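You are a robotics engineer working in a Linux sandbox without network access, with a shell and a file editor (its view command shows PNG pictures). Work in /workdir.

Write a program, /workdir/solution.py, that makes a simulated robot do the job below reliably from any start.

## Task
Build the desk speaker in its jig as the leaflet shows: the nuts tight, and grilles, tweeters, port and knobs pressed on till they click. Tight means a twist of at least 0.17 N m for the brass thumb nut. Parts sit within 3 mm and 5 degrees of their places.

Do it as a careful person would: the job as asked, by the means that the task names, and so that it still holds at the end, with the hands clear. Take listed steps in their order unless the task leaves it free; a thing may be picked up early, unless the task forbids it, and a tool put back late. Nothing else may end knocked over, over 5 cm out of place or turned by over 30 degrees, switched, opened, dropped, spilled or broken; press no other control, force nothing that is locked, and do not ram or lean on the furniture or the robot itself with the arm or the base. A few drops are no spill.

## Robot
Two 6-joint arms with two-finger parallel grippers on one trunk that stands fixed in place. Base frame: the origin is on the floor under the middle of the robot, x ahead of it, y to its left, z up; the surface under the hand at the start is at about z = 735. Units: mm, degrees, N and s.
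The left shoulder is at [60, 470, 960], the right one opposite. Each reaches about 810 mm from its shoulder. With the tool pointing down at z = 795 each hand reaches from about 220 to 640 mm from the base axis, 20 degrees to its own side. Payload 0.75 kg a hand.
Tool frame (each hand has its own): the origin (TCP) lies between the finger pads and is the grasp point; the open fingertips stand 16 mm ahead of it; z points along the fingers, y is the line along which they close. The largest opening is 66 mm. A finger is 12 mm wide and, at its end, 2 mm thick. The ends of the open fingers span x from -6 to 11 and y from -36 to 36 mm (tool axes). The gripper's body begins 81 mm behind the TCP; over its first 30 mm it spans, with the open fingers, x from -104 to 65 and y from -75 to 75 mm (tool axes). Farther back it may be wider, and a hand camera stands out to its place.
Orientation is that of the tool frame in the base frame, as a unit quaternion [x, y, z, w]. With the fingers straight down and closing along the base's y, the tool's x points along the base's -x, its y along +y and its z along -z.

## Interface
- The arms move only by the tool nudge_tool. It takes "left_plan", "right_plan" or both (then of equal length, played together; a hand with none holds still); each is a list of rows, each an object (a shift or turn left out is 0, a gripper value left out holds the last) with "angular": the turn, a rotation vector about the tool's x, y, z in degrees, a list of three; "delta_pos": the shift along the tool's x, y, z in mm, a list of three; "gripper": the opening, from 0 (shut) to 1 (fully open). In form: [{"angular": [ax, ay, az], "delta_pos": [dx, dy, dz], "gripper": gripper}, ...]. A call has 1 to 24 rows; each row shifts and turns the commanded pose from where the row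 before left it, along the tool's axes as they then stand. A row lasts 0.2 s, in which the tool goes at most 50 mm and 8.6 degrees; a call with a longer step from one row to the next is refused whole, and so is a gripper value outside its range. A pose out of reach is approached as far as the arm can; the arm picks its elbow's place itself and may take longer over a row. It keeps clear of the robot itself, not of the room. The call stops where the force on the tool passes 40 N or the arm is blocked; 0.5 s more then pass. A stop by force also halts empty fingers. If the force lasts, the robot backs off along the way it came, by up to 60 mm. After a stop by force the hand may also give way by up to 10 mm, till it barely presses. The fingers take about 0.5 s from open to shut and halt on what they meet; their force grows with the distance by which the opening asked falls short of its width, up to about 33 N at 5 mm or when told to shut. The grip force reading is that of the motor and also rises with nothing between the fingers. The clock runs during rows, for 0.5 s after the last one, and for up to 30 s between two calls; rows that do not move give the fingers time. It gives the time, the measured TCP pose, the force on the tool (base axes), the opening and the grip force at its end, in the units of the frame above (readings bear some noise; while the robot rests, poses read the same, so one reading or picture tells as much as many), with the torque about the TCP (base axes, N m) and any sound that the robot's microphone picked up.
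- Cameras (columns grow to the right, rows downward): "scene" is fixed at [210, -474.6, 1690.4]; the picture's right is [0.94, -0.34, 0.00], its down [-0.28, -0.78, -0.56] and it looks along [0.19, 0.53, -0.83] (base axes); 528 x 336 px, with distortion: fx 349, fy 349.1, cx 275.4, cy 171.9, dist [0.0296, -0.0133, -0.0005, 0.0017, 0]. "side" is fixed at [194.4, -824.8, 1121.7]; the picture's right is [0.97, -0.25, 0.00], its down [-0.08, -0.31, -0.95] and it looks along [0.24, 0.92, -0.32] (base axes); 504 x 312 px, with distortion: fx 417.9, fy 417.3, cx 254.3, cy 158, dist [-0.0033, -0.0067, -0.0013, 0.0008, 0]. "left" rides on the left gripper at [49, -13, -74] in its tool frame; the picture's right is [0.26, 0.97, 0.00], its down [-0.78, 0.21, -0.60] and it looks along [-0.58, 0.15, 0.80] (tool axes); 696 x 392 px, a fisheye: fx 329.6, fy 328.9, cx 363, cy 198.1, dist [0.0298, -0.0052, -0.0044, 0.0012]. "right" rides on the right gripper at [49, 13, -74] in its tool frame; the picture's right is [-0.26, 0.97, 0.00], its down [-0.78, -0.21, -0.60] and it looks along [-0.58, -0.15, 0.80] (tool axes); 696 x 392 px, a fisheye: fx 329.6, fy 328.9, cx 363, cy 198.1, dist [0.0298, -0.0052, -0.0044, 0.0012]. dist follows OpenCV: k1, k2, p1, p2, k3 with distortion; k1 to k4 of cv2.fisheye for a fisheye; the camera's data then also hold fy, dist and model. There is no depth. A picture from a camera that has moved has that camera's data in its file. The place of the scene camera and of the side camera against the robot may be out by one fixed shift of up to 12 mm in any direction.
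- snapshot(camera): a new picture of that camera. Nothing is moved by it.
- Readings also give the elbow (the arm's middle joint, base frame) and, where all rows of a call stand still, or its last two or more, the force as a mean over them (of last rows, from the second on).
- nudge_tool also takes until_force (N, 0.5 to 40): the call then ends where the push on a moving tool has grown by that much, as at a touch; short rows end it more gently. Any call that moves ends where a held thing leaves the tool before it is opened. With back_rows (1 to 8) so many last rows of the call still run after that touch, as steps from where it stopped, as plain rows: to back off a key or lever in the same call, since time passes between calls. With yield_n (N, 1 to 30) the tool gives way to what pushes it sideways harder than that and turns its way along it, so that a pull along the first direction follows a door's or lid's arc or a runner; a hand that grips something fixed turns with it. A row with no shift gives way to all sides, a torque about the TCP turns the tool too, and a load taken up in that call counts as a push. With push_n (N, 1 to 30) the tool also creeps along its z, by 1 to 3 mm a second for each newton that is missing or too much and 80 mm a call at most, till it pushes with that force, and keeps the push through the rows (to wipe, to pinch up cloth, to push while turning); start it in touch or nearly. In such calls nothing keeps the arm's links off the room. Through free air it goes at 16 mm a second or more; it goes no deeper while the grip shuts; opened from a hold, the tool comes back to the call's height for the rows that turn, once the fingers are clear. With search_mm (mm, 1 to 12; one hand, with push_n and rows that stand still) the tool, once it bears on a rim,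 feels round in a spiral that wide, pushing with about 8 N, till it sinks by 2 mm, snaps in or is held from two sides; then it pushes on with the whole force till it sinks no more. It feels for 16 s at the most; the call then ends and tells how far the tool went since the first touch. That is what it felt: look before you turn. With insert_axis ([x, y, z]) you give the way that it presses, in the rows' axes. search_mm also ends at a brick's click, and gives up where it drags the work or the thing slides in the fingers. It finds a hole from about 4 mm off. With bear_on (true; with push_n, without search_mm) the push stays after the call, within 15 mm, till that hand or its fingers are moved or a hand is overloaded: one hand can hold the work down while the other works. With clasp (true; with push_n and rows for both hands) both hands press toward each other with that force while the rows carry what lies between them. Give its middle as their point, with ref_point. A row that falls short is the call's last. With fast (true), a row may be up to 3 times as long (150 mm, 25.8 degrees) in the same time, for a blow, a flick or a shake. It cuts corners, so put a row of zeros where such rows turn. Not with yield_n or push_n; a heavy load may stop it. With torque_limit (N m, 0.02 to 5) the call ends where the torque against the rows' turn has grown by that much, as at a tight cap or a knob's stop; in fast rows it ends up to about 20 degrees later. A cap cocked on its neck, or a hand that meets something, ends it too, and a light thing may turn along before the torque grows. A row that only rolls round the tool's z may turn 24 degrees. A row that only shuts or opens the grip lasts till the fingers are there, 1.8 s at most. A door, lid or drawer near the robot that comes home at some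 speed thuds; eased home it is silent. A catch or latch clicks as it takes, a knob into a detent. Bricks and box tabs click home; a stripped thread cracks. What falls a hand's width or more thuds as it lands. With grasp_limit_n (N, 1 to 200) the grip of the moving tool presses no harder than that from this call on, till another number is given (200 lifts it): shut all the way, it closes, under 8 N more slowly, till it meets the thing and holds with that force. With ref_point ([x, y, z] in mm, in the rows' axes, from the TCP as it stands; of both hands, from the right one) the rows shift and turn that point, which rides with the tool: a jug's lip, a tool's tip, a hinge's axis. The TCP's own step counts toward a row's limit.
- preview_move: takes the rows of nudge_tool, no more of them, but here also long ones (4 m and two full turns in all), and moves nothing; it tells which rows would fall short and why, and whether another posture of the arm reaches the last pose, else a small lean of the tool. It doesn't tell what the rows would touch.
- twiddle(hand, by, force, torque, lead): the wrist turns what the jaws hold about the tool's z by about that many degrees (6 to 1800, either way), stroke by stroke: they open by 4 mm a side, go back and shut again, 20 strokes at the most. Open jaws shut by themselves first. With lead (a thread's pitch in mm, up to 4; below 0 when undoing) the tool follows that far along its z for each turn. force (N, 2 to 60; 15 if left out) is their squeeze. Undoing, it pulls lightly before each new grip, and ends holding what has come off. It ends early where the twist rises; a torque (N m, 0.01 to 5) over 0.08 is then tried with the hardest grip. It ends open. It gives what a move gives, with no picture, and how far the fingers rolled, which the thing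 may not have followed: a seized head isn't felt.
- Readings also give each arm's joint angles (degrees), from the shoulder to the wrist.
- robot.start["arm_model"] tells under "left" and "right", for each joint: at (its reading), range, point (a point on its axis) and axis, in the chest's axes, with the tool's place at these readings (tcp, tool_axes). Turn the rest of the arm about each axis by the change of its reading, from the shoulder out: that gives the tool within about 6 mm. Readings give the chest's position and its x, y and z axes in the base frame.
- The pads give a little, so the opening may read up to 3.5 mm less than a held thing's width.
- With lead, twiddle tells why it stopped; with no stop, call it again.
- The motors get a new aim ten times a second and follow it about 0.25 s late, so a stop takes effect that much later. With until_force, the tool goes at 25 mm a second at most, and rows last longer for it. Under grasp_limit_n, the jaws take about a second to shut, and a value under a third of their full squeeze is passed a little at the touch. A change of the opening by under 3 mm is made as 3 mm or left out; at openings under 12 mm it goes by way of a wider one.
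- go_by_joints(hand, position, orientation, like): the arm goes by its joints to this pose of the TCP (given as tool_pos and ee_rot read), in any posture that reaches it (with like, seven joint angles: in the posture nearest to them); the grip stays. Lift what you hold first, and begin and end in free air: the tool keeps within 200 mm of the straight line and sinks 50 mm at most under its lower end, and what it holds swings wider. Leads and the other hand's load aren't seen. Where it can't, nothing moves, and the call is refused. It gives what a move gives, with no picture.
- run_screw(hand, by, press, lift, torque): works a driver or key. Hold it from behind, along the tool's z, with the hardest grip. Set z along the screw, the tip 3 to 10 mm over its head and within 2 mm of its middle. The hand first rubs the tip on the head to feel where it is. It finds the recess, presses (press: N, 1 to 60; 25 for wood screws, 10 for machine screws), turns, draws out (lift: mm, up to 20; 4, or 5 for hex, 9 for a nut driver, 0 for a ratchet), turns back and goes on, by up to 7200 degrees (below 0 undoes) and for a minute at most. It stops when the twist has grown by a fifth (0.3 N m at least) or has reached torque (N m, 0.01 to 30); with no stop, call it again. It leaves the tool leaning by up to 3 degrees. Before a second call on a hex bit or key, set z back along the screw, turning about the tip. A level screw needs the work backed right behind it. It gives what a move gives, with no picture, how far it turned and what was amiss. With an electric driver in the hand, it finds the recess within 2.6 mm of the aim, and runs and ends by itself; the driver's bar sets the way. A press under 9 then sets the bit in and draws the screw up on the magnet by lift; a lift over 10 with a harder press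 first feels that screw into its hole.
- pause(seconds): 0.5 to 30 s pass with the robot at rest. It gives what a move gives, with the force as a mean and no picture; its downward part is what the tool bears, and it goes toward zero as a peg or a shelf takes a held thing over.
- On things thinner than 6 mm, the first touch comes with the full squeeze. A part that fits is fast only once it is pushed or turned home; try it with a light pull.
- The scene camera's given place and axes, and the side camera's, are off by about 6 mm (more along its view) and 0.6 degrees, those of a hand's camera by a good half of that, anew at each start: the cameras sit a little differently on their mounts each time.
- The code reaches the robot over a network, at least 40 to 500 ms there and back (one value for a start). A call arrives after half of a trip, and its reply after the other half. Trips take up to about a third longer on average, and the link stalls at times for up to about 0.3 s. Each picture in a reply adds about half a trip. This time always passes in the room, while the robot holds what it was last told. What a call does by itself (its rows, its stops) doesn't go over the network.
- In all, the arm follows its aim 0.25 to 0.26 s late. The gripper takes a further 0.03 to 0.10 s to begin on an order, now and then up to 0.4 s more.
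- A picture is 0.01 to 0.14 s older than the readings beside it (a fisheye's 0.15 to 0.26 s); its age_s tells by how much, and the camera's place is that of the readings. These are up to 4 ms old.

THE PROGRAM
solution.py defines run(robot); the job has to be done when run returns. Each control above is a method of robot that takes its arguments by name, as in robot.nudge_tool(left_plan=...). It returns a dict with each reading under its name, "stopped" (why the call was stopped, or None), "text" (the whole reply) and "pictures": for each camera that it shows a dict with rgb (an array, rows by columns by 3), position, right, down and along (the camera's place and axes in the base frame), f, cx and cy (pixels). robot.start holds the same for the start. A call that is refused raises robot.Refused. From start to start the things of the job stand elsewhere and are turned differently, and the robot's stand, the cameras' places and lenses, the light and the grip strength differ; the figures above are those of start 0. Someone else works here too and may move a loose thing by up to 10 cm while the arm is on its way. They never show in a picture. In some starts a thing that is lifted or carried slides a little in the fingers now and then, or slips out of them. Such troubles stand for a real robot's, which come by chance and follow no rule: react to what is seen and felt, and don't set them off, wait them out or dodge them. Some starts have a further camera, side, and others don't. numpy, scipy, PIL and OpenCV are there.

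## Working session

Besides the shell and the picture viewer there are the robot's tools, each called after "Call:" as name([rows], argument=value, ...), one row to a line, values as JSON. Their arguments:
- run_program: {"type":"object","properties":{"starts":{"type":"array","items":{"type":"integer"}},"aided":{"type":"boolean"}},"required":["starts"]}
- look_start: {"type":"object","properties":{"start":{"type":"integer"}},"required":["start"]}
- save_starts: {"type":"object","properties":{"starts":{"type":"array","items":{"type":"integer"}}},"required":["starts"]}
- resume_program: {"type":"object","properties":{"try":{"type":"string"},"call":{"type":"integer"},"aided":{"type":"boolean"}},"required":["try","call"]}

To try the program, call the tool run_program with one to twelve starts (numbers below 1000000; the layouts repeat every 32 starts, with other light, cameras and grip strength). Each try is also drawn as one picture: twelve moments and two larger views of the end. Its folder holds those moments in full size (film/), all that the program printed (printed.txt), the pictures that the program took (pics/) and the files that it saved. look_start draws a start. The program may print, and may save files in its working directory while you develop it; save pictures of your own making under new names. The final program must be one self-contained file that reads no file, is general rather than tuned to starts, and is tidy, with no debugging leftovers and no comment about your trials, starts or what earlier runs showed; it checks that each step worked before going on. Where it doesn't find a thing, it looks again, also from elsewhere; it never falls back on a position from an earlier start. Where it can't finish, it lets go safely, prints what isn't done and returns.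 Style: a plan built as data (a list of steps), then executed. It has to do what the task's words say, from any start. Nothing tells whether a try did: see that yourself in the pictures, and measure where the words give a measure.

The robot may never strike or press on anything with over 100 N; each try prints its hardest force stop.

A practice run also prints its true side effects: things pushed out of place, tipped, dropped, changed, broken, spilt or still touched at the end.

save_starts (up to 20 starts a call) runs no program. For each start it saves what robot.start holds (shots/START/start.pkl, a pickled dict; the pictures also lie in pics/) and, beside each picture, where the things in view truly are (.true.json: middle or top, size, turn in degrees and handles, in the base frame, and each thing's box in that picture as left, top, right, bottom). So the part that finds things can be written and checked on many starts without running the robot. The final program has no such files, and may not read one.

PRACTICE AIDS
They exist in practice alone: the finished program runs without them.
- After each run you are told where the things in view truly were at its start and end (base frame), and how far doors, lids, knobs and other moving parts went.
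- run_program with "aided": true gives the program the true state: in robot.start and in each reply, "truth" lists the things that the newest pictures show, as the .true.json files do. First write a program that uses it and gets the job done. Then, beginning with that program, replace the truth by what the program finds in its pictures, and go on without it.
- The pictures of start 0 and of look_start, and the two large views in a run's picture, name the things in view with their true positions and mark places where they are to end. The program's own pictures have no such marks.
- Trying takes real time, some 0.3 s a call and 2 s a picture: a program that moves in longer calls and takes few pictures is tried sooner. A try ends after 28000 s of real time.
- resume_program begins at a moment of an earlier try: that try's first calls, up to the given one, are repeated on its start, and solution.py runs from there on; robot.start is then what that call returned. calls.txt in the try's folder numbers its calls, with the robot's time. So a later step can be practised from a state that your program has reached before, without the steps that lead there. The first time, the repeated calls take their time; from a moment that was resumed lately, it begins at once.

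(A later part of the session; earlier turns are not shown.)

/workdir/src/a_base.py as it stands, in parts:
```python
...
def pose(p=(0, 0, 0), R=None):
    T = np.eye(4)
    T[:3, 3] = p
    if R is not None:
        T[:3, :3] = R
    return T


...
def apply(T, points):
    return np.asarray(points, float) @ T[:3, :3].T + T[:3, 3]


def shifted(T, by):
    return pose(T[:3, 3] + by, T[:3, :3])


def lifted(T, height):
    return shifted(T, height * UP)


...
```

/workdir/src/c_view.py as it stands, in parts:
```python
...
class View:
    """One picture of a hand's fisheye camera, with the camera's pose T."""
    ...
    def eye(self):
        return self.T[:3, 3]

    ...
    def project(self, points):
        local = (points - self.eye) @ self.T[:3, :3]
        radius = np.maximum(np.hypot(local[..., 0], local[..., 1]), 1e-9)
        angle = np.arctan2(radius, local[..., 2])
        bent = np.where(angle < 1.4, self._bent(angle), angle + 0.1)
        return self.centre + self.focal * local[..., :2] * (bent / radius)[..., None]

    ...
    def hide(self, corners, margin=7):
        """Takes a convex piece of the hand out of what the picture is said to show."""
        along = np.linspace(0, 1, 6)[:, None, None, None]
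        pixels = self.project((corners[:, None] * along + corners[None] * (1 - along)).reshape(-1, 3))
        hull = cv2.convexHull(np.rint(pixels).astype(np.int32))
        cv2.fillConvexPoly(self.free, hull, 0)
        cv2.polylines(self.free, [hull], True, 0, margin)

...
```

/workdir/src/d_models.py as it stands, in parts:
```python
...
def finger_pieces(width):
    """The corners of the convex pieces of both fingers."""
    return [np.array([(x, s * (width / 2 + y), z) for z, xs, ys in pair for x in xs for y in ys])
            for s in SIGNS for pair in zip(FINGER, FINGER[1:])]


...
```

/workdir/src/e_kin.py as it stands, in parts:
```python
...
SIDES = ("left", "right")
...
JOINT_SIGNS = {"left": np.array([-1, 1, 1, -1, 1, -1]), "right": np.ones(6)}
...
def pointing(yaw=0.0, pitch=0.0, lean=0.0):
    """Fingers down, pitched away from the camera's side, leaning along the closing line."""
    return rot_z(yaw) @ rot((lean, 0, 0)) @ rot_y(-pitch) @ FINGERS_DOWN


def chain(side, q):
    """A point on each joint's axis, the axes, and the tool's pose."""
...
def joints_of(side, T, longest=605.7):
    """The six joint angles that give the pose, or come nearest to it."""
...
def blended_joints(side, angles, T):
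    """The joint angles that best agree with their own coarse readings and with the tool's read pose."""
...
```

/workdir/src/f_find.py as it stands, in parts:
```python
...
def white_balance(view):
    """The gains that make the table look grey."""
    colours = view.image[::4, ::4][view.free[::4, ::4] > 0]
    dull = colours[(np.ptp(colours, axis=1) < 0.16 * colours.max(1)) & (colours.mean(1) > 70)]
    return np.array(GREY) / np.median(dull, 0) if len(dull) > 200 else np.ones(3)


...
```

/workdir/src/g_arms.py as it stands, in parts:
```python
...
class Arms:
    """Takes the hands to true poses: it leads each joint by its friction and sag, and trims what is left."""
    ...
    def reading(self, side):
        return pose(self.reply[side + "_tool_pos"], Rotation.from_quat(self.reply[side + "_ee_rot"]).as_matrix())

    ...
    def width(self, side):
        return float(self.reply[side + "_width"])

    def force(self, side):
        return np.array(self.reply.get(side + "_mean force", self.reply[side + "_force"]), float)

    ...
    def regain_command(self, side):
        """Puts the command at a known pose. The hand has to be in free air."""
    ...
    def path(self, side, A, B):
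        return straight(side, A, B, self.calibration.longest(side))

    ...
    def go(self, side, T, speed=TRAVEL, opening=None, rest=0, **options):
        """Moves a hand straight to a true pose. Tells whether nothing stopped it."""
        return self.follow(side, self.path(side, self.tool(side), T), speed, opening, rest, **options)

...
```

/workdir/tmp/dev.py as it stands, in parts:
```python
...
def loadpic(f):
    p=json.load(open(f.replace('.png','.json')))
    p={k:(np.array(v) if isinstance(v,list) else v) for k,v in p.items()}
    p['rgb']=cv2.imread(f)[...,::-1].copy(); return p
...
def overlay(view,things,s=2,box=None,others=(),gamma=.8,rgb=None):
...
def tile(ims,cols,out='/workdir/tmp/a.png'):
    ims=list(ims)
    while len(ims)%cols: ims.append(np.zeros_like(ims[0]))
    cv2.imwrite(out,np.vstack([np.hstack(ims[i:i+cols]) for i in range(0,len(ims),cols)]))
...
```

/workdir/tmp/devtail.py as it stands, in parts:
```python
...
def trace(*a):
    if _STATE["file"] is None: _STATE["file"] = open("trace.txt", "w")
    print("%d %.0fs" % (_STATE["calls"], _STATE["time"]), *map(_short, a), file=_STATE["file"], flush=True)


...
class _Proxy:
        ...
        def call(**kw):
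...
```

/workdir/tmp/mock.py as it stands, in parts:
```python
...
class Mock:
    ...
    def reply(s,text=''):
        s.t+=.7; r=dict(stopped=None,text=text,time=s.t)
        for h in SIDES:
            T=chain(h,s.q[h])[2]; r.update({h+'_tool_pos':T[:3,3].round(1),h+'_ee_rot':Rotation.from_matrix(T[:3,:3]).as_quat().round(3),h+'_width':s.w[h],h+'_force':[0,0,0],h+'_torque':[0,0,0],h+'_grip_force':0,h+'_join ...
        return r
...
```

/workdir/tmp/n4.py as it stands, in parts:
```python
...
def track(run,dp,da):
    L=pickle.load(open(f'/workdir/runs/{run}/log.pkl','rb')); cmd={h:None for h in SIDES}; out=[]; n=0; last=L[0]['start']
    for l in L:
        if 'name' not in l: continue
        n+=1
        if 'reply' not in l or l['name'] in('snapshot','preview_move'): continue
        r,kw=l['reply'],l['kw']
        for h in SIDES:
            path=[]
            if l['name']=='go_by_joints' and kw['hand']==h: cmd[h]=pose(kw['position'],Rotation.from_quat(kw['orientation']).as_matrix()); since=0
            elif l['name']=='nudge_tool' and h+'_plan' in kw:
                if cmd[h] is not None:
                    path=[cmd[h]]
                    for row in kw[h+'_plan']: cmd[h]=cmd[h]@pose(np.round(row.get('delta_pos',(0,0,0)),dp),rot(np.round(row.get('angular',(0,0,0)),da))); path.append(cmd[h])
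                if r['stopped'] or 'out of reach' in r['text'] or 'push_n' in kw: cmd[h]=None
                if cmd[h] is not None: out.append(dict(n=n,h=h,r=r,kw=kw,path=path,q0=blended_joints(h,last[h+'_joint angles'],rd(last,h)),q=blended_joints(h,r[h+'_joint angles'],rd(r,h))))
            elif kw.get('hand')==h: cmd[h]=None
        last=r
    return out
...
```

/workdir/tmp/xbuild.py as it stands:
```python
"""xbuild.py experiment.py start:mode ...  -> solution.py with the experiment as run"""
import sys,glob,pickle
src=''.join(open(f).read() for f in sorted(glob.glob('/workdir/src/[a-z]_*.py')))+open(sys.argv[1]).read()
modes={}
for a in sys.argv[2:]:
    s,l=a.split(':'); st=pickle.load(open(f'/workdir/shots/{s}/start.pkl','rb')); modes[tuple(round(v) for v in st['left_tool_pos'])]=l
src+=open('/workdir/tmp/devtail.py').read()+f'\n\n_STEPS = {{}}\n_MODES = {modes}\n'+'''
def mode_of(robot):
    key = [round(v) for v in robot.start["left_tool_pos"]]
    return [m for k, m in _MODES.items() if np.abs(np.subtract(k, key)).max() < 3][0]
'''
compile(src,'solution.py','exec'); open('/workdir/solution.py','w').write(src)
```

```bash
cd /workdir/runs; for s in 0 1 2 3; do grep -v SAID 011_start$s/trace.txt | cut -d' ' -f3- ; done
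```

```text
begin [-0.03 1.05 -0.15 -0.12 0.24 -0.01] 3.89 [0.11 0.15 0.04]
x 0.2 [-0.04 1.12 -0.24 -0.11 0.29 -0.01] 5.75 [0.07 0.14 0.04]
x 0.2 [-0.03 1.23 0.35 -0.11 -0.02 -0.01] 7.50 [0.03 0.09 -0.02]
x 0.2 [-0.03 1.29 0.25 -0.11 0.01 -0.01] 5.90 [0.06 0.08 0.02]
x 0.2 [-0.02 1.37 0.11 -0.11 0.08 -0.00] 5.54 [0.05 0.11 0.00]
x 0.2 [-0.05 1.43 0.20 -0.09 -0.00 -0.01] 9.00 [0.11 0.13 -0.01]
x 0.2 [-0.04 1.48 0.11 -0.09 0.04 -0.01] 9.38 [0.11 0.15 -0.02]
x 0.2 [-0.04 1.54 -0.00 -0.09 0.09 -0.01] 8.61 [0.07 0.14 0.01]
x 0.2 [-0.04 1.60 -0.08 -0.09 0.14 -0.01] 8.11 [0.06 0.14 0.03]
x 0.2 [-0.02 1.65 0.51 -0.09 -0.14 -0.00] 10.38 [0.03 0.06 0.03]
x 0.2 [-0.02 1.71 0.36 -0.09 -0.07 -0.00] 9.41 [0.04 0.08 0.01]
x 0.2 [-0.00 1.74 0.53 -0.10 -0.12 0.01] 12.18 [0.11 0.14 -0.04]
x 0.2 [-0.00 1.77 0.44 -0.10 -0.09 0.01] 11.59 [0.11 0.15 -0.01]
x 0.2 [-0.01 1.78 0.65 -0.08 -0.17 0.01] 12.92 [0.08 0.14 0.04]
x 0.2 [-0.01 1.84 0.51 -0.08 -0.10 0.02] 13.07 [0.08 0.12 0.00]
x 0.2 [-0.02 1.89 0.64 -0.09 -0.15 0.01] 14.02 [0.08 0.13 -0.03]
x 0.2 [-0.01 1.91 0.58 -0.09 -0.13 0.02] 13.12 [0.07 0.16 -0.01]
x 0.2 [-0.01 1.86 0.97 -0.10 -0.41 0.02] 13.01 [0.07 0.14 -0.02]
x 0.2 [-0.01 1.88 0.93 -0.10 -0.38 0.02] 14.15 [0.10 0.13 0.00]
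x 0.2 [-0.01 1.92 0.80 -0.10 -0.29 0.02] 5.45 [-0.11 -0.10 -0.04]
x 0.2 [0.00 1.96 0.63 -0.09 -0.24 0.01] 4.05 [-0.12 -0.09 -0.01]
begin [-0.02 1.93 0.62 -0.01 -0.07 0.02] 4.01 [-0.16 -0.06 -0.06]
j5 0.08 [-0.02 1.90 0.59 -0.01 -0.13 0.02] 3.29 [-0.06 -0.01 0.03]
j5 0.08 [-0.02 1.90 0.51 -0.01 -0.15 0.02] 3.49 [-0.07 -0.03 0.01]
j5 0.08 [-0.01 1.80 0.87 -0.00 -0.45 0.02] 13.32 [0.08 0.15 -0.02]
j5 0.08 [-0.01 1.79 0.85 0.00 -0.52 0.02] 13.09 [0.09 0.10 -0.03]
j5 0.08 [-0.01 1.76 0.88 0.00 -0.59 0.02] 9.47 [-0.04 -0.01 -0.01]
j5 0.08 [-0.01 1.72 1.00 -0.11 -0.71 0.02] 11.23 [0.00 -0.09 0.06]
j5 0.08 [-0.01 1.70 1.02 -0.10 -0.78 0.02] 10.31 [0.02 -0.05 -0.02]
j5 0.08 [-0.00 1.70 0.25 -0.08 0.39 0.02] -2.44 [-0.11 -0.06 0.01]
j5 0.08 [-0.00 1.69 0.21 -0.08 0.31 0.02] -1.49 [-0.12 -0.07 0.00]
j5 0.08 [0.00 1.65 0.19 -0.07 0.26 0.02] -1.03 [-0.12 -0.09 -0.03]
j5 0.08 [0.00 1.64 0.16 -0.06 0.17 0.03] -0.90 [-0.09 -0.05 0.02]
j5 0.08 [-0.02 1.66 0.36 -0.05 0.01 0.02] 10.58 [0.08 0.15 0.02]
kicks 0 [-0.03 1.90 0.22 -0.11 0.34 -0.31] 11.30 [0.13 0.17 0.00]
kicks 0 [-0.12 1.95 -0.23 -0.10 0.58 -0.41] 9.70 [0.13 0.15 -0.01]
kicks 0 [-0.00 2.12 -0.08 -0.10 0.44 -0.28] 11.10 [0.15 0.15 -0.01]
kicks 0 [-0.10 2.19 -1.18 -0.10 1.06 -0.40] 8.80 [0.16 0.12 0.01]
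kicks 0 [-0.02 2.17 -0.35 -0.11 0.68 -0.31] 10.70 [0.17 0.18 -0.01]
kicks 0 [-0.01 2.23 -0.55 -0.11 0.76 -0.31] 10.60 [0.13 0.18 0.01]
kicks 0 [-0.03 2.25 -0.54 -0.11 0.75 -0.31] 10.60 [0.17 0.14 0.02]
kicks 0 [-0.04 2.31 -0.86 -0.10 0.95 -0.29] 10.10 [0.11 0.19 0.00]
kicks 0 [0.02 2.46 -1.29 -0.07 1.06 -0.27] 9.90 [0.15 0.15 0.00]
kicks 0 [-0.09 2.46 -1.05 -0.08 0.94 -0.37] 9.50 [0.11 0.17 0.03]
kicks 1 [-0.06 2.33 0.32 -0.09 0.18 -0.29] 0.50 [-0.12 -0.19 0.04]
kicks 1 [-0.04 2.36 -0.39 -0.10 0.36 -0.29] 5.70 [-0.08 -0.12 0.03]
kicks 1 [-0.00 2.48 0.02 -0.10 0.33 -0.28] 1.00 [-0.14 -0.14 0.01]
kicks 1 [-0.13 2.55 -0.35 -0.10 0.53 -0.38] -0.40 [-0.15 -0.17 0.03]
kicks 1 [-0.07 2.52 -0.34 -0.09 0.53 -0.29] -0.20 [-0.15 -0.15 0.01]
kicks 1 [-0.03 2.40 0.20 -0.11 0.18 -0.28] 2.20 [-0.13 -0.17 0.03]
kicks 1 [-0.13 2.38 -0.21 -0.10 0.44 -0.31] -2.00 [-0.16 -0.18 -0.01]
kicks 1 [-0.06 2.31 0.15 -0.09 0.25 -0.32] -0.20 [-0.14 -0.17 0.01]
kicks 1 [-0.06 2.27 0.15 -0.08 0.23 -0.32] -0.30 [-0.14 -0.22 0.01]
kicks 1 [0.03 2.56 -0.29 -0.08 0.43 -0.22] 9.60 [-0.02 -0.06 -0.04]
kicks 3 [-0.06 1.49 0.56 0.02 0.02 -0.29] -4.70 [-0.15 -0.07 0.01]
kicks 3 [-0.12 2.12 0.66 -0.01 0.03 -0.20] -0.40 [-0.15 -0.08 0.03]
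kicks 3 [-0.16 2.12 0.46 0.06 0.12 -0.21] -1.50 [-0.13 -0.10 0.02]
kicks 3 [-0.14 2.09 0.43 0.08 0.12 -0.23] 3.00 [-0.06 0.00 0.02]
kicks 3 [-0.10 2.09 0.73 0.10 -0.04 -0.22] 0.70 [-0.17 -0.15 0.00]
kicks 3 [-0.16 2.05 0.31 0.11 0.21 -0.21] -1.30 [-0.16 -0.13 -0.04]
kicks 3 [-0.12 2.23 0.18 0.10 0.42 -0.13] -2.20 [-0.15 -0.06 0.01]
kicks 3 [-0.13 2.19 0.70 0.12 -0.14 -0.09] 7.80 [-0.16 -0.10 0.05]
kicks 3 [-0.04 1.97 0.51 0.09 0.10 -0.10] 0.90 [-0.08 -0.14 0.01]
kicks 3 [-0.04 1.94 0.06 0.06 0.53 -0.13] -4.50 [-0.09 -0.14 0.04]
kicks -1 [-0.01 2.18 0.31 -0.10 -0.07 0.60] 13.90 [0.17 0.05 -0.01]
kicks -1 [-0.05 2.12 -0.05 -0.04 0.34 0.39] 1.50 [-0.06 -0.19 0.04]
kicks -1 [-0.11 2.09 0.43 0.01 -0.07 0.38] 9.00 [-0.04 0.08 -0.01]
kicks -1 [-0.00 1.96 0.04 -0.09 0.31 0.48] 9.00 [0.17 0.10 -0.02]
kicks -1 [-0.08 2.22 0.14 0.10 0.23 -0.00] 8.90 [0.11 0.07 0.01]
kicks -1 [-0.07 2.19 -0.05 -0.01 0.25 0.39] 12.30 [0.11 0.00 0.00]
kicks -1 [-0.05 2.16 -0.27 -0.04 0.58 0.28] 2.90 [0.04 -0.02 -0.03]
kicks -1 [-0.02 2.07 0.55 0.01 -0.28 0.11] 13.60 [0.07 0.15 -0.01]
kicks -1 [-0.11 1.96 0.17 0.01 0.24 0.19] 2.50 [-0.05 -0.19 0.00]
kicks -1 [0.02 2.01 0.58 -0.11 -0.23 0.19] 8.70 [0.00 -0.06 -0.03]
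begin [-0.10 0.75 0.35 -0.10 0.14 -0.10] -3.41 [0.07 0.09 0.00]
y 0.3 [-0.11 0.76 0.34 -0.09 0.14 -0.13] -1.78 [0.06 0.09 0.04]
y 0.3 [-0.15 0.84 0.12 -0.09 0.25 -0.16] -11.22 [-0.14 -0.16 0.02]
y 0.3 [-0.17 0.86 0.11 -0.10 0.23 -0.11] -0.93 [0.10 0.11 -0.04]
y 0.3 [-0.14 0.87 0.11 -0.08 0.24 -0.02] -2.87 [0.03 0.06 0.02]
y 0.3 [-0.17 0.90 0.07 -0.07 0.25 -0.05] -3.92 [0.04 0.04 -0.05]
y 0.3 [-0.15 0.91 0.06 -0.06 0.25 0.01] -7.82 [-0.10 -0.11 0.04]
y 0.3 [-0.18 0.96 -0.01 -0.09 0.26 -0.02] -7.55 [-0.08 -0.10 0.02]
y 0.3 [-0.11 0.91 0.07 -0.06 0.27 0.05] 3.08 [0.09 0.11 0.00]
y 0.3 [-0.12 0.93 0.08 -0.08 0.28 0.02] 3.32 [0.06 0.05 0.00]
y 0.3 [-0.15 0.94 0.07 -0.09 0.29 -0.01] -6.21 [-0.10 -0.13 0.00]
y 0.3 [-0.18 0.97 0.00 -0.09 0.32 -0.04] -5.69 [-0.10 -0.09 0.02]
y 0.3 [-0.17 0.97 -0.00 -0.07 0.31 -0.06] -6.22 [-0.06 -0.05 -0.02]
y 0.3 [-0.19 1.00 -0.03 -0.06 0.32 -0.09] -5.58 [-0.02 -0.03 0.02]
y 0.3 [-0.23 1.04 0.02 -0.08 0.26 -0.12] -4.68 [0.12 0.14 0.02]
begin [-0.23 1.03 0.24 -0.12 0.15 0.06] -1.84 [-0.02 0.08 0.05]
j4 0.08 [-0.22 1.01 0.56 -0.18 -0.01 0.16] 6.43 [0.08 0.23 -0.01]
j4 0.08 [-0.13 1.00 0.47 -0.26 0.11 0.18] -7.22 [-0.13 -0.03 0.00]
j4 0.08 [-0.12 1.00 0.47 -0.34 0.11 0.15] 0.59 [0.10 0.11 0.00]
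j4 0.08 [-0.12 1.00 0.47 -0.42 0.11 0.15] 1.17 [0.01 0.08 0.03]
j4 0.08 [-0.12 1.02 0.49 -0.27 -0.10 0.12] 4.84 [0.10 0.20 -0.03]
j4 0.08 [-0.13 1.00 0.54 -0.29 -0.13 0.12] 4.55 [0.05 0.19 -0.05]
j4 0.08 [-0.10 1.01 0.67 -0.39 -0.18 0.12] 7.85 [0.09 0.18 -0.01]
j4 0.08 [-0.10 1.02 0.68 -0.47 -0.17 0.12] 7.54 [0.09 0.16 0.01]
j4 0.08 [-0.07 0.99 -0.13 -0.11 0.54 0.11] -9.47 [-0.20 -0.12 0.03]
j4 0.08 [-0.09 1.03 -0.22 -0.12 0.58 0.11] -10.49 [-0.18 -0.09 -0.01]
j4 0.08 [-0.10 1.04 -0.22 -0.19 0.58 0.14] -1.64 [-0.03 0.08 0.06]
j4 0.08 [-0.09 1.06 -0.22 -0.27 0.56 0.14] -1.71 [-0.01 0.09 0.00]
```

```bash
cd /workdir/tmp; cat > x12.py <<'EOF'


def run(robot):
    arms = Arms(robot); h = "left"; mode = mode_of(robot)
    T = pose((420, 150, 960), pointing(-40, 0))
    while joints_of(h, T)[2] > 41: T = shifted(T, np.array([0.75, -0.66, 0]))
    arms.regain_command(h); arms.go(h, T)
    Q = [joints_of(h, lifted(T, 10))]
    def gbj(q):
        U = chain(h, q)[2]; Q[0] = q
        arms.call("go_by_joints", hand=h, position=U[:3, 3].tolist(), like=np.insert(q * JOINT_SIGNS[h], 2, 0).tolist(), orientation=Rotation.from_matrix(U[:3, :3]).as_quat().tolist())
    def say(name): trace(name, blended_joints(h, arms.reply[h + "_joint angles"], arms.reading(h)) - Q[0], arms.force(h)[0], np.array(arms.reply["left_torque"]), arms.reply["time"])
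    e = np.eye(6); q0 = Q[0]; gbj(q0); say("begin")
    if mode == "a":
        for i in range(16): gbj(Q[0] + 0.08 * e[4]); say("j5 0.08")
        for i in range(14): gbj(Q[0] + 0.1 * e[2]); say("j3 0.1")
    if mode == "b":
        for i in range(12):
            gbj(q0 + (0.6, -2.5, -1.5, 1, 1, 1)); gbj(q0); say("cycle")
EOF
python xbuild.py x12.py 0:a 1:b
```

```text
(no output)
```

Call:
run_program(starts=[0,1])

```text
start 0: the program ran to its end; ended at 29 s after 33 calls; force stops 0; side effects: none; picture: runs/012_start0/film.png
truly, at the start (base frame, mm): battery pack middle [319.0, 266.0, 744.0], turned 20.0 degrees; control amplifier middle [321.0, 65.0, 775.0], turned -80.0 degrees; ply divider middle [548.0, 385.0, 770.0], turned -90.0 degrees; damping pad middle [545.0, 579.0, 749.0], turned 102.0 degrees; ply divider middle [592.0, 385.0, 770.0], turned -90.0 degrees; damping pad middle [541.0, 491.0, 749.0], turned -81.0 degrees; front baffle middle [410.0, 458.0, 759.0], turned -90.0 degrees; full range driver middle [528.0, -330.0, 751.0], turned -145.0 degrees; full range driver middle [341.0, -150.0, 751.0], turned -66.0 degrees; brass thumb nut middle [355.0, -9.0, 741.0], turned -10.0 degrees; brass thumb nut middle [402.0, -45.0, 741.0], turned -98.0 degrees; brass thumb nut middle [403.0, -278.0, 741.0], turned 38.0 degrees; brass thumb nut middle [344.0, -84.0, 741.0], turned -163.0 degrees; driver grille middle [301.0, -252.0, 742.0], turned -19.0 degrees; driver grille middle [458.0, -125.0, 742.0], turned 176.0 degrees; small tweeter middle [500.0, -223.0, 747.0], turned -67.0 degrees
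truly, at the end (base frame, mm): battery pack middle [319.0, 266.0, 744.0], turned 20.0 degrees; control amplifier middle [321.0, 65.0, 775.0], turned -80.0 degrees; ply divider middle [548.0, 385.0, 770.0], turned -90.0 degrees; damping pad middle [545.0, 579.0, 749.0], turned 102.0 degrees; ply divider middle [592.0, 385.0, 770.0], turned -90.0 degrees; damping pad middle [541.0, 491.0, 749.0], turned -81.0 degrees; front baffle middle [410.0, 458.0, 759.0], turned -90.0 degrees; full range driver middle [528.0, -330.0, 751.0], turned -145.0 degrees; full range driver middle [341.0, -150.0, 751.0], turned -66.0 degrees; brass thumb nut middle [355.0, -9.0, 741.0], turned -10.0 degrees; brass thumb nut middle [402.0, -45.0, 741.0], turned -98.0 degrees; brass thumb nut middle [403.0, -278.0, 741.0], turned 38.0 degrees; brass thumb nut middle [344.0, -84.0, 741.0], turned -163.0 degrees; driver grille middle [301.0, -252.0, 742.0], turned -19.0 degrees; driver grille middle [458.0, -125.0, 742.0], turned 176.0 degrees; small tweeter middle [500.0, -223.0, 747.0], turned -67.0 degrees
robot 29 s, real 54 s, 33 calls

start 1: the program ran to its end; ended at 26 s after 27 calls; force stops 0; side effects: none; picture: runs/012_start1/film.png
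truly, at the start (base frame, mm): battery pack middle [357.0, 185.0, 744.0], turned 99.0 degrees; control amplifier middle [285.0, 70.0, 775.0], turned 104.0 degrees; ply divider middle [548.0, 335.0, 770.0], turned -90.0 degrees; damping pad middle [544.0, 543.0, 749.0], turned -154.0 degrees; ply divider middle [592.0, 335.0, 770.0], turned -90.0 degrees; damping pad middle [549.0, 447.0, 749.0], turned -84.0 degrees; front baffle middle [410.0, 408.0, 759.0], turned -90.0 degrees; full range driver middle [464.0, -122.0, 751.0], turned -82.0 degrees; full range driver middle [392.0, -251.0, 751.0], turned -15.0 degrees; brass thumb nut middle [368.0, -31.0, 741.0], turned -89.0 degrees; brass thumb nut middle [319.0, -143.0, 741.0], turned -97.0 degrees; brass thumb nut middle [391.0, -104.0, 741.0], turned 105.0 degrees; brass thumb nut middle [296.0, 164.0, 741.0], turned -170.0 degrees; driver grille middle [586.0, -127.0, 742.0], turned 11.0 degrees; driver grille middle [562.0, -251.0, 742.0], turned -92.0 degrees; small tweeter middle [349.0, -345.0, 747.0], turned -67.0 degrees
truly, at the end (base frame, mm): battery pack middle [357.0, 185.0, 744.0], turned 99.0 degrees; control amplifier middle [285.0, 70.0, 775.0], turned 104.0 degrees; ply divider middle [548.0, 335.0, 770.0], turned -90.0 degrees; damping pad middle [544.0, 543.0, 749.0], turned -154.0 degrees; ply divider middle [592.0, 335.0, 770.0], turned -90.0 degrees; damping pad middle [549.0, 447.0, 749.0], turned -84.0 degrees; front baffle middle [410.0, 408.0, 759.0], turned -90.0 degrees; full range driver middle [464.0, -122.0, 751.0], turned -82.0 degrees; full range driver middle [392.0, -251.0, 751.0], turned -15.0 degrees; brass thumb nut middle [368.0, -31.0, 741.0], turned -89.0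 degrees; brass thumb nut middle [319.0, -143.0, 741.0], turned -97.0 degrees; brass thumb nut middle [391.0, -104.0, 741.0], turned 105.0 degrees; brass thumb nut middle [296.0, 164.0, 741.0], turned -170.0 degrees; driver grille middle [586.0, -127.0, 742.0], turned 11.0 degrees; driver grille middle [562.0, -251.0, 742.0], turned -92.0 degrees; small tweeter middle [349.0, -345.0, 747.0], turned -67.0 degrees
robot 26 s, real 51 s, 27 calls
```

```bash
cd /workdir/runs; for s in 0 1; do grep -v SAID 012_start$s/trace.txt | cut -d' ' -f3- ; done; grep SAID 012_start0/trace.txt | tail -2
```

```text
begin [-0.06 0.13 1.41 -0.01 -0.58 0.09] -10.90 [-0.15 -0.10 -0.03] 3.90
j5 0.08 [-0.06 0.14 1.40 -0.01 -0.68 0.09] -9.40 [-0.13 -0.09 -0.02] 4.80
j5 0.08 [-0.05 0.17 1.34 -0.01 -0.73 0.09] -7.70 [-0.13 -0.12 -0.02] 5.60
j5 0.08 [-0.04 0.60 0.39 0.01 0.40 0.10] -11.30 [-0.10 -0.09 -0.02] 6.40
j5 0.08 [-0.04 0.59 0.43 0.01 0.26 0.10] -5.50 [0.12 0.10 0.02] 7.40
j5 0.08 [-0.05 0.60 0.43 -0.02 -0.03 0.09] 3.70 [0.15 0.13 0.02] 8.20
j5 0.08 [-0.03 0.61 0.53 -0.02 -0.22 0.10] 5.60 [0.17 0.08 0.06] 9.20
j5 0.08 [-0.03 0.60 0.59 -0.02 -0.34 0.10] 5.00 [0.16 0.07 0.01] 10.00
j5 0.08 [-0.02 0.61 0.61 -0.01 -0.41 0.10] 3.60 [0.11 0.09 -0.01] 10.80
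j5 0.08 [-0.03 0.62 0.83 -0.21 -0.05 0.09] -9.70 [-0.09 -0.18 0.00] 11.70
j5 0.08 [-0.03 0.61 0.82 -0.22 -0.14 0.09] -9.20 [-0.04 -0.17 -0.01] 12.50
j5 0.08 [-0.03 0.61 0.80 -0.21 -0.23 0.09] -4.20 [0.00 -0.05 0.03] 13.30
j5 0.08 [-0.03 0.61 0.80 -0.21 -0.31 0.09] -3.40 [0.04 -0.03 0.06] 14.20
j5 0.08 [-0.02 0.80 0.18 0.01 0.29 0.10] -11.40 [-0.14 -0.11 -0.02] 15.00
j5 0.08 [-0.04 0.81 0.19 0.08 0.20 0.10] 3.90 [0.03 0.13 -0.01] 15.80
j5 0.08 [-0.03 0.80 0.23 0.08 0.09 0.10] 3.00 [0.03 0.14 0.00] 16.60
j5 0.08 [-0.04 0.80 0.24 0.08 0.02 0.10] 1.80 [0.02 0.13 0.01] 17.50
j3 0.1 [-0.03 0.82 0.14 0.08 0.00 0.10] 4.50 [0.07 0.12 0.02] 18.30
j3 0.1 [-0.03 0.82 0.84 0.08 -0.32 0.10] -5.80 [-0.06 -0.17 0.01] 19.10
j3 0.1 [-0.03 0.81 0.74 0.08 -0.32 0.10] -5.30 [-0.05 -0.17 0.02] 20.00
j3 0.1 [-0.03 0.81 0.62 0.07 -0.15 0.10] -4.20 [-0.07 -0.15 0.00] 20.80
j3 0.1 [-0.02 0.82 0.51 0.07 -0.16 0.10] -3.20 [-0.07 -0.18 0.01] 21.60
j3 0.1 [-0.02 0.82 0.41 0.07 -0.16 0.10] 5.60 [0.14 0.08 0.03] 22.50
j3 0.1 [-0.02 0.82 0.33 0.07 -0.14 0.10] 5.40 [0.12 0.06 0.03] 23.30
j3 0.1 [-0.02 0.81 0.89 0.08 -0.46 0.10] 7.30 [0.13 0.09 0.01] 24.10
j3 0.1 [-0.01 0.84 0.72 0.07 -0.24 0.11] -4.50 [-0.07 -0.18 0.02] 25.00
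j3 0.1 [-0.01 0.81 0.68 0.07 -0.28 0.11] 2.90 [0.11 0.02 -0.01] 25.80
j3 0.1 [-0.01 0.83 0.48 0.00 -0.06 0.10] -7.20 [-0.11 -0.16 0.00] 26.60
j3 0.1 [-0.02 0.81 0.41 0.01 -0.14 0.10] 5.80 [0.16 0.05 0.00] 27.50
j3 0.1 [-0.02 0.80 0.36 0.01 -0.18 0.10] 4.60 [0.15 0.09 -0.02] 28.30
j3 0.1 [-0.02 0.82 0.27 0.01 -0.18 0.10] 4.20 [0.10 0.09 0.00] 29.10
begin [0.11 0.90 -0.01 -0.08 0.33 -0.04] -9.80 [-0.14 -0.14 -0.03] 4.20
cycle [0.12 0.42 0.01 0.03 0.23 0.39] 0.70 [0.17 0.09 -0.03] 6.00
cycle [0.18 0.33 0.16 -0.01 0.29 0.40] 1.10 [0.19 0.06 -0.01] 7.80
cycle [0.16 0.83 -0.26 0.09 0.47 0.30] -6.20 [-0.05 -0.19 0.01] 9.70
cycle [0.11 0.70 -0.37 0.11 0.58 0.29] 0.90 [0.15 0.10 -0.01] 11.50
cycle [0.07 0.72 0.02 0.09 0.34 0.28] -9.00 [-0.12 -0.16 0.01] 13.30
cycle [-0.02 0.41 0.02 0.28 0.16 0.18] -0.10 [0.17 0.11 0.00] 15.10
cycle [0.13 0.17 0.36 0.09 0.01 0.29] 0.90 [0.22 0.08 -0.04] 16.90
cycle [0.07 0.41 0.02 0.11 0.24 0.20] 0.60 [0.18 0.13 -0.01] 18.60
cycle [-0.01 0.52 -0.17 0.28 0.36 0.11] 0.80 [0.21 0.12 0.00] 20.40
cycle [0.12 0.05 0.86 0.19 -0.24 0.29] 1.80 [0.20 0.12 -0.01] 22.20
cycle [0.10 0.54 -0.12 0.13 0.40 0.17] 1.10 [0.20 0.11 0.00] 24.00
cycle [0.16 0.43 0.03 0.01 0.25 0.30] -0.20 [0.16 0.07 0.00] 25.90
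```

```bash
cd /workdir/runs; ls 008_start0/o0*.jpg | tr '\n' ' '; ls 008_start0/pics | head -60 | tr '\n' ' '
```

```text
008_start0/o0022_sight.jpg 008_start0/o0029_sight.jpg 008_start0/o0037_host.jpg 008_start0/o0039_host.jpg 008_start0/o0094_check.jpg 008_start0/o0094_host.jpg 008_start0/o0096_sight.jpg 008_start0/o0107_host.jpg 008_start0/o0120_check.jpg 008_start0/o0120_host.jpg 008_start0/o0122_sight.jpg 008_start0/o0132_host.jpg 008_start0/o0145_check.jpg 008_start0/o0145_host.jpg 008_start0/o0147_sight.jpg 008_start0/o0156_host.jpg 008_start0/o0158_host.jpg 008_start0/o0160_host.jpg 008_start0/o0162_host.jpg 008_start0/o0174_check.jpg 008_start0/o0174_host.jpg 008_start0/o0176_sight.jpg 008_start0/o0187_host.jpg 008_start0/o0189_host.jpg 008_start0/o0191_host.jpg 008_start0/o0193_host.jpg 008_start0/o0205_check.jpg 008_start0/o0205_host.jpg 008_start0/o0207_sight.jpg 008_start0/o0221_host.jpg 008_start0/o0223_host.jpg 000_left.json 000_left.png 000_right.json 000_right.png 000_scene.json 000_scene.png 000_side.json 000_side.png 004_left.json 004_left.png 005_right.json 005_right.png 008_left.json 008_left.png 009_right.json 009_right.png 013_left.json 013_left.png 014_right.json 014_right.png 018_left.json 018_left.png 022_right.json 022_right.png 028_left.json 028_left.png 037_left.json 037_left.png 047_left.json 047_left.png 049_left.json 049_left.png 114_left.json 114_left.png 116_left.json 116_left.png 129_left.json 129_left.png 144_left.json 144_left.png 146_left.json 146_left.png 158_left.json 158_left.png 172_left.json 172_left.png 174_left.json 174_left.png 184_left.json 184_left.png 187_left.json 187_left.png 189_left.json 189_left.png 191_left.json 191_left.png 204_left.json 204_left.png 206_left.json 206_left.png 
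```

View /workdir/runs/008_start0/o0039_host.jpg

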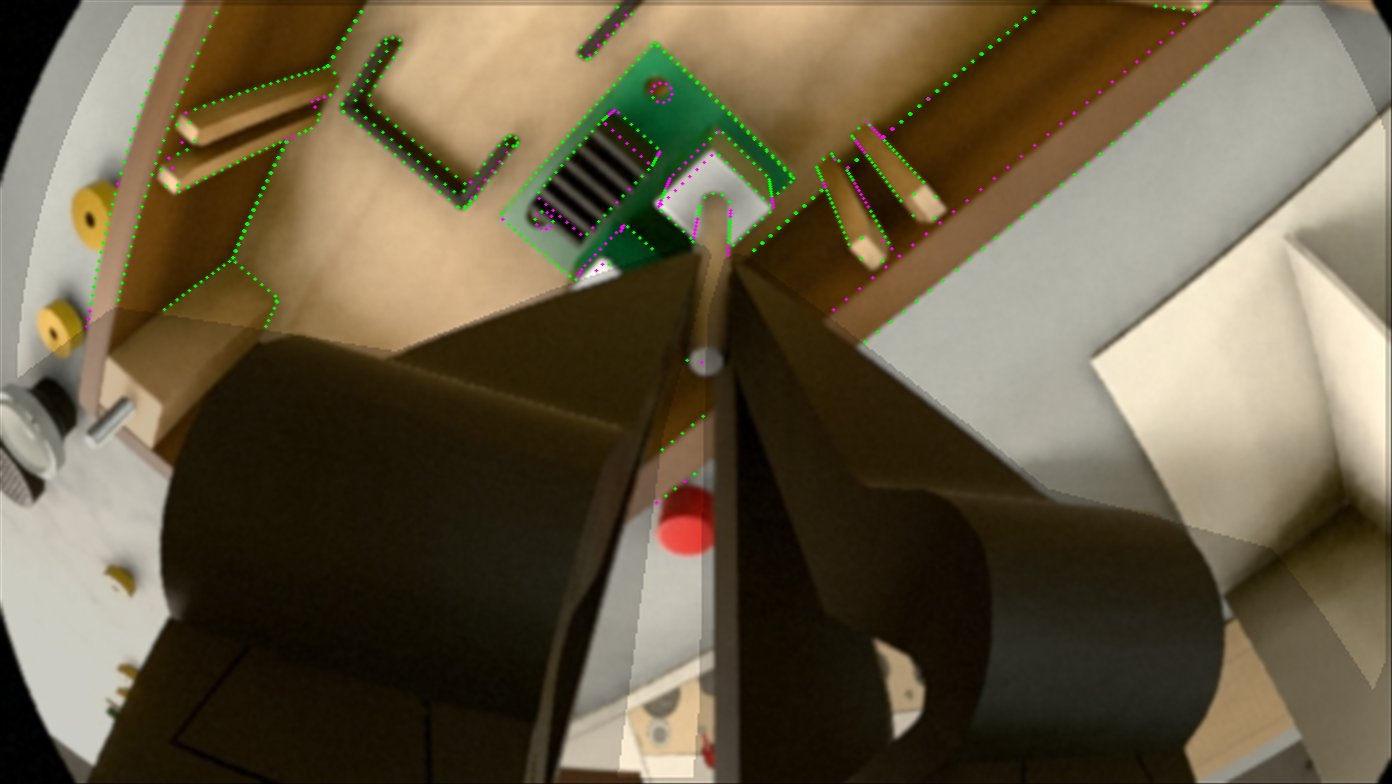

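```bash
cd /workdir/tmp; cat dims.py; cat > fitsdb.py <<'EOF'
from dev import *
import os,re
def fits(run):
    """every traced fit of a run with its picture"""
    L=pickle.load(open(f'/workdir/runs/{run}/log.pkl','rb')); files=sorted(f for f in glob.glob(f'/workdir/runs/{run}/pics/*.png') if not os.path.basename(f).startswith('000'))
    tr={}
    for l in open(f'/workdir/runs/{run}/trace.txt'):
        w=l.split()
        if w[2] in('sight','check','held'): tr[(int(w[0]),w[2])]=w[3]
    k=-1; out=[]; width={}
    for l in L:
        if l.get('name')=='snapshot' and 'reply' in l: k+=1
        if 'reply' in l: width.update({h:l['reply'][h+'_width'] for h in SIDES if h+'_width' in l['reply']})
        if 'fit' in l: out.append(dict(l,run=run,file=files[k],width=width[l['side']],name=tr.get((l['call'],l['fit'] if l['fit']!='host' else 'held'))))
    return out
def view_of(f):
    v=View(loadpic(f['file']),f['cam']); v.tool=f['tool']
    for c in finger_pieces(f['width']): v.hide(apply(f['tool'],c))
    v.gains=white_balance(v); return v
def crop(f,T,z,half,size=330,things=None):
    v=view_of(f); c=v.project(apply(T,(0,0,z))); r=max(12,half*329/np.linalg.norm(apply(T,(0,0,z))-v.eye)); s=size/2/r
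    if things: im=overlay(v,things,s,(c[0]-r,c[1]-r,c[0]+r+1,c[1]+r+1))[:size,:size]
    else:
        im=(255*(loadpic(f['file'])['rgb']/255.)**.75).astype(np.uint8)[...,::-1]
        im=cv2.warpAffine(im,np.array([[s,0,-(c[0]-r)*s],[0,s,-(c[1]-r)*s]]),(size,size),flags=cv2.INTER_CUBIC)
    im=np.ascontiguousarray(im); cv2.putText(im,'%s %d %s'%(f['run'][4:].replace('start',''),f['call'],f['fit']),(3,12),0,.42,(0,255,255),1); return im
R8=[f'008_start{s}' for s in (0,16,5,9,23,2)]
EOF
cat > v1.py <<'EOF'
from fitsdb import *
F=[f for r in R8 for f in fits(r)]
from collections import Counter
print(Counter((f['name'],f['fit']) for f in F))
tile([crop(f,f['poses'][0],25,52,440) for f in F if f['name']=='amplifier' and f['fit']!='host'][:9],3)
EOF
python v1.py
```

```text
from dev import *
def local(sh,rows):
    i=rows[:,6].astype(int); P=np.array([s[1] for s in sh.solids])[i]; isbox=np.array([s[0]=='box' for s in sh.solids])[i]
    b=(rows[:,:3]-P[:,:3])/np.where(np.abs(P[:,3:]-P[:,:3])<1e-9,1,P[:,3:]-P[:,:3])
    c=np.c_[(rows[:,:2]-P[:,:2])/np.where(P[:,3:4]==0,1,P[:,3:4]),(rows[:,2]-P[:,2])/(P[:,5]-P[:,2])]
    return i,np.where(isbox[:,None],b,c)
def unlocal(sh,i,l):
    P=np.array([s[1] for s in sh.solids])[i]; isbox=np.array([s[0]=='box' for s in sh.solids])[i]
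    b=P[:,:3]+l*(P[:,3:]-P[:,:3]); c=np.c_[P[:,:2]+l[:,:2]*P[:,3:4],P[:,2]+l[:,2]*(P[:,5]-P[:,2])]
    return np.where(isbox[:,None],b,c)
def refine(make,d,obs,fixed=(),reaches=(7,5,4,3,2,2,2),sig=3.0):
    """obs: list of dict(v,T,leeway,pivot,prior,others)"""
    d=dict(d); keys=[k for k in d if k not in fixed]; d0=dict(d)
    for reach in reaches:
        sh=make(d); alt=[make({**d,k:d[k]+.005}) for k in keys]
        A=np.eye(len(keys))/sig**2; b=np.array([d0[k]-d[k] for k in keys])/sig**2
        for o in obs:
            v=o['v']; f=v.fit(sh,o['T'],o['leeway'],o['pivot'],o.get('others',()),(reach,),o['prior']); o['T']=T=f.T; o['share']=f.share
            rows,st=v.visible_edges(sh,T,o.get('others',()),most=2000)
            if len(rows)<6: continue
            P=apply(T,rows[:,:3]); px,n=v.normals(P,rows[:,3:6]@T[:3,:3].T); off,m=v.edge_offsets(px,n,st,reach)
            pull=np.stack([((v.project(P+.1*e)-px)*n).sum(1)*10 for e in np.eye(3)],1)
            Jp=np.hstack([pull,np.radians(np.cross(P-o['pivot'],pull))])
            i,l=local(sh,rows)
            Jd=np.stack([(((unlocal(a,i,l)-rows[:,:3])/.005@T[:3,:3].T)*pull).sum(1) for a in alt],1)
            w=np.clip((m-.012)/.04,0,1)/(1+(off/(reach/2))**2)**2*min(1,200/len(rows))
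            S=np.diag(1/np.square(o['leeway'])); Hpp=Jp.T@(Jp*w[:,None])+S; Hdp=Jd.T@(Jp*w[:,None]); G=Hdp@np.linalg.inv(Hpp)
            A+=Jd.T@(Jd*w[:,None])-G@Hdp.T; b+=Jd.T@(w*off)-G@(Jp.T@(w*off)-S@twist_between(o['prior'],T,o['pivot']))
        x=np.linalg.solve(A,b)
        for k,dx in zip(keys,x): d[k]+=dx
    sd=np.sqrt(np.diag(np.linalg.inv(A)))
    print(', '.join(f'{k}={d[k]:.2f}'+(f'(±{s:.1f})' if s>.25 else '') for k,s in zip(keys,sd))); print('shares',np.array([o['share'] for o in obs]))
    return d
Counter({(None, 'host'): 21, ('pad', 'host'): 17, ('baffle', 'host'): 14, ('divider', 'host'): 12, ('pad', 'sight'): 8, ('amplifier', 'host'): 7, ('divider', 'sight'): 7, ('pad', 'check'): 6, ('baffle', 'sight'): 6, ('amplifier', 'sight'): 5, ('divider', 'check'): 5, ('baffle', 'check'): 5, ('battery', 'sight'): 4, ('knob', 'sight'): 4, ('knob', 'host'): 4, ('amplifier', 'check'): 3, ('port', 'sight'): 3, ('nut', 'sight'): 2, ('nut', 'host'): 2, ('driver', 'sight'): 2, ('driver', 'host'): 2, ('grille', 'sight'): 2, ('grille', 'host'): 2, ('tweeter', 'sight'): 2, ('tweeter', 'host'): 2, ('knob', 'check'): 2, ('battery', 'host'): 1, ('battery', 'check'): 1, ('nut', 'check'): 1, ('driver', 'check'): 1, ('grille', 'check'): 1, ('tweeter', 'check'): 1})
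```

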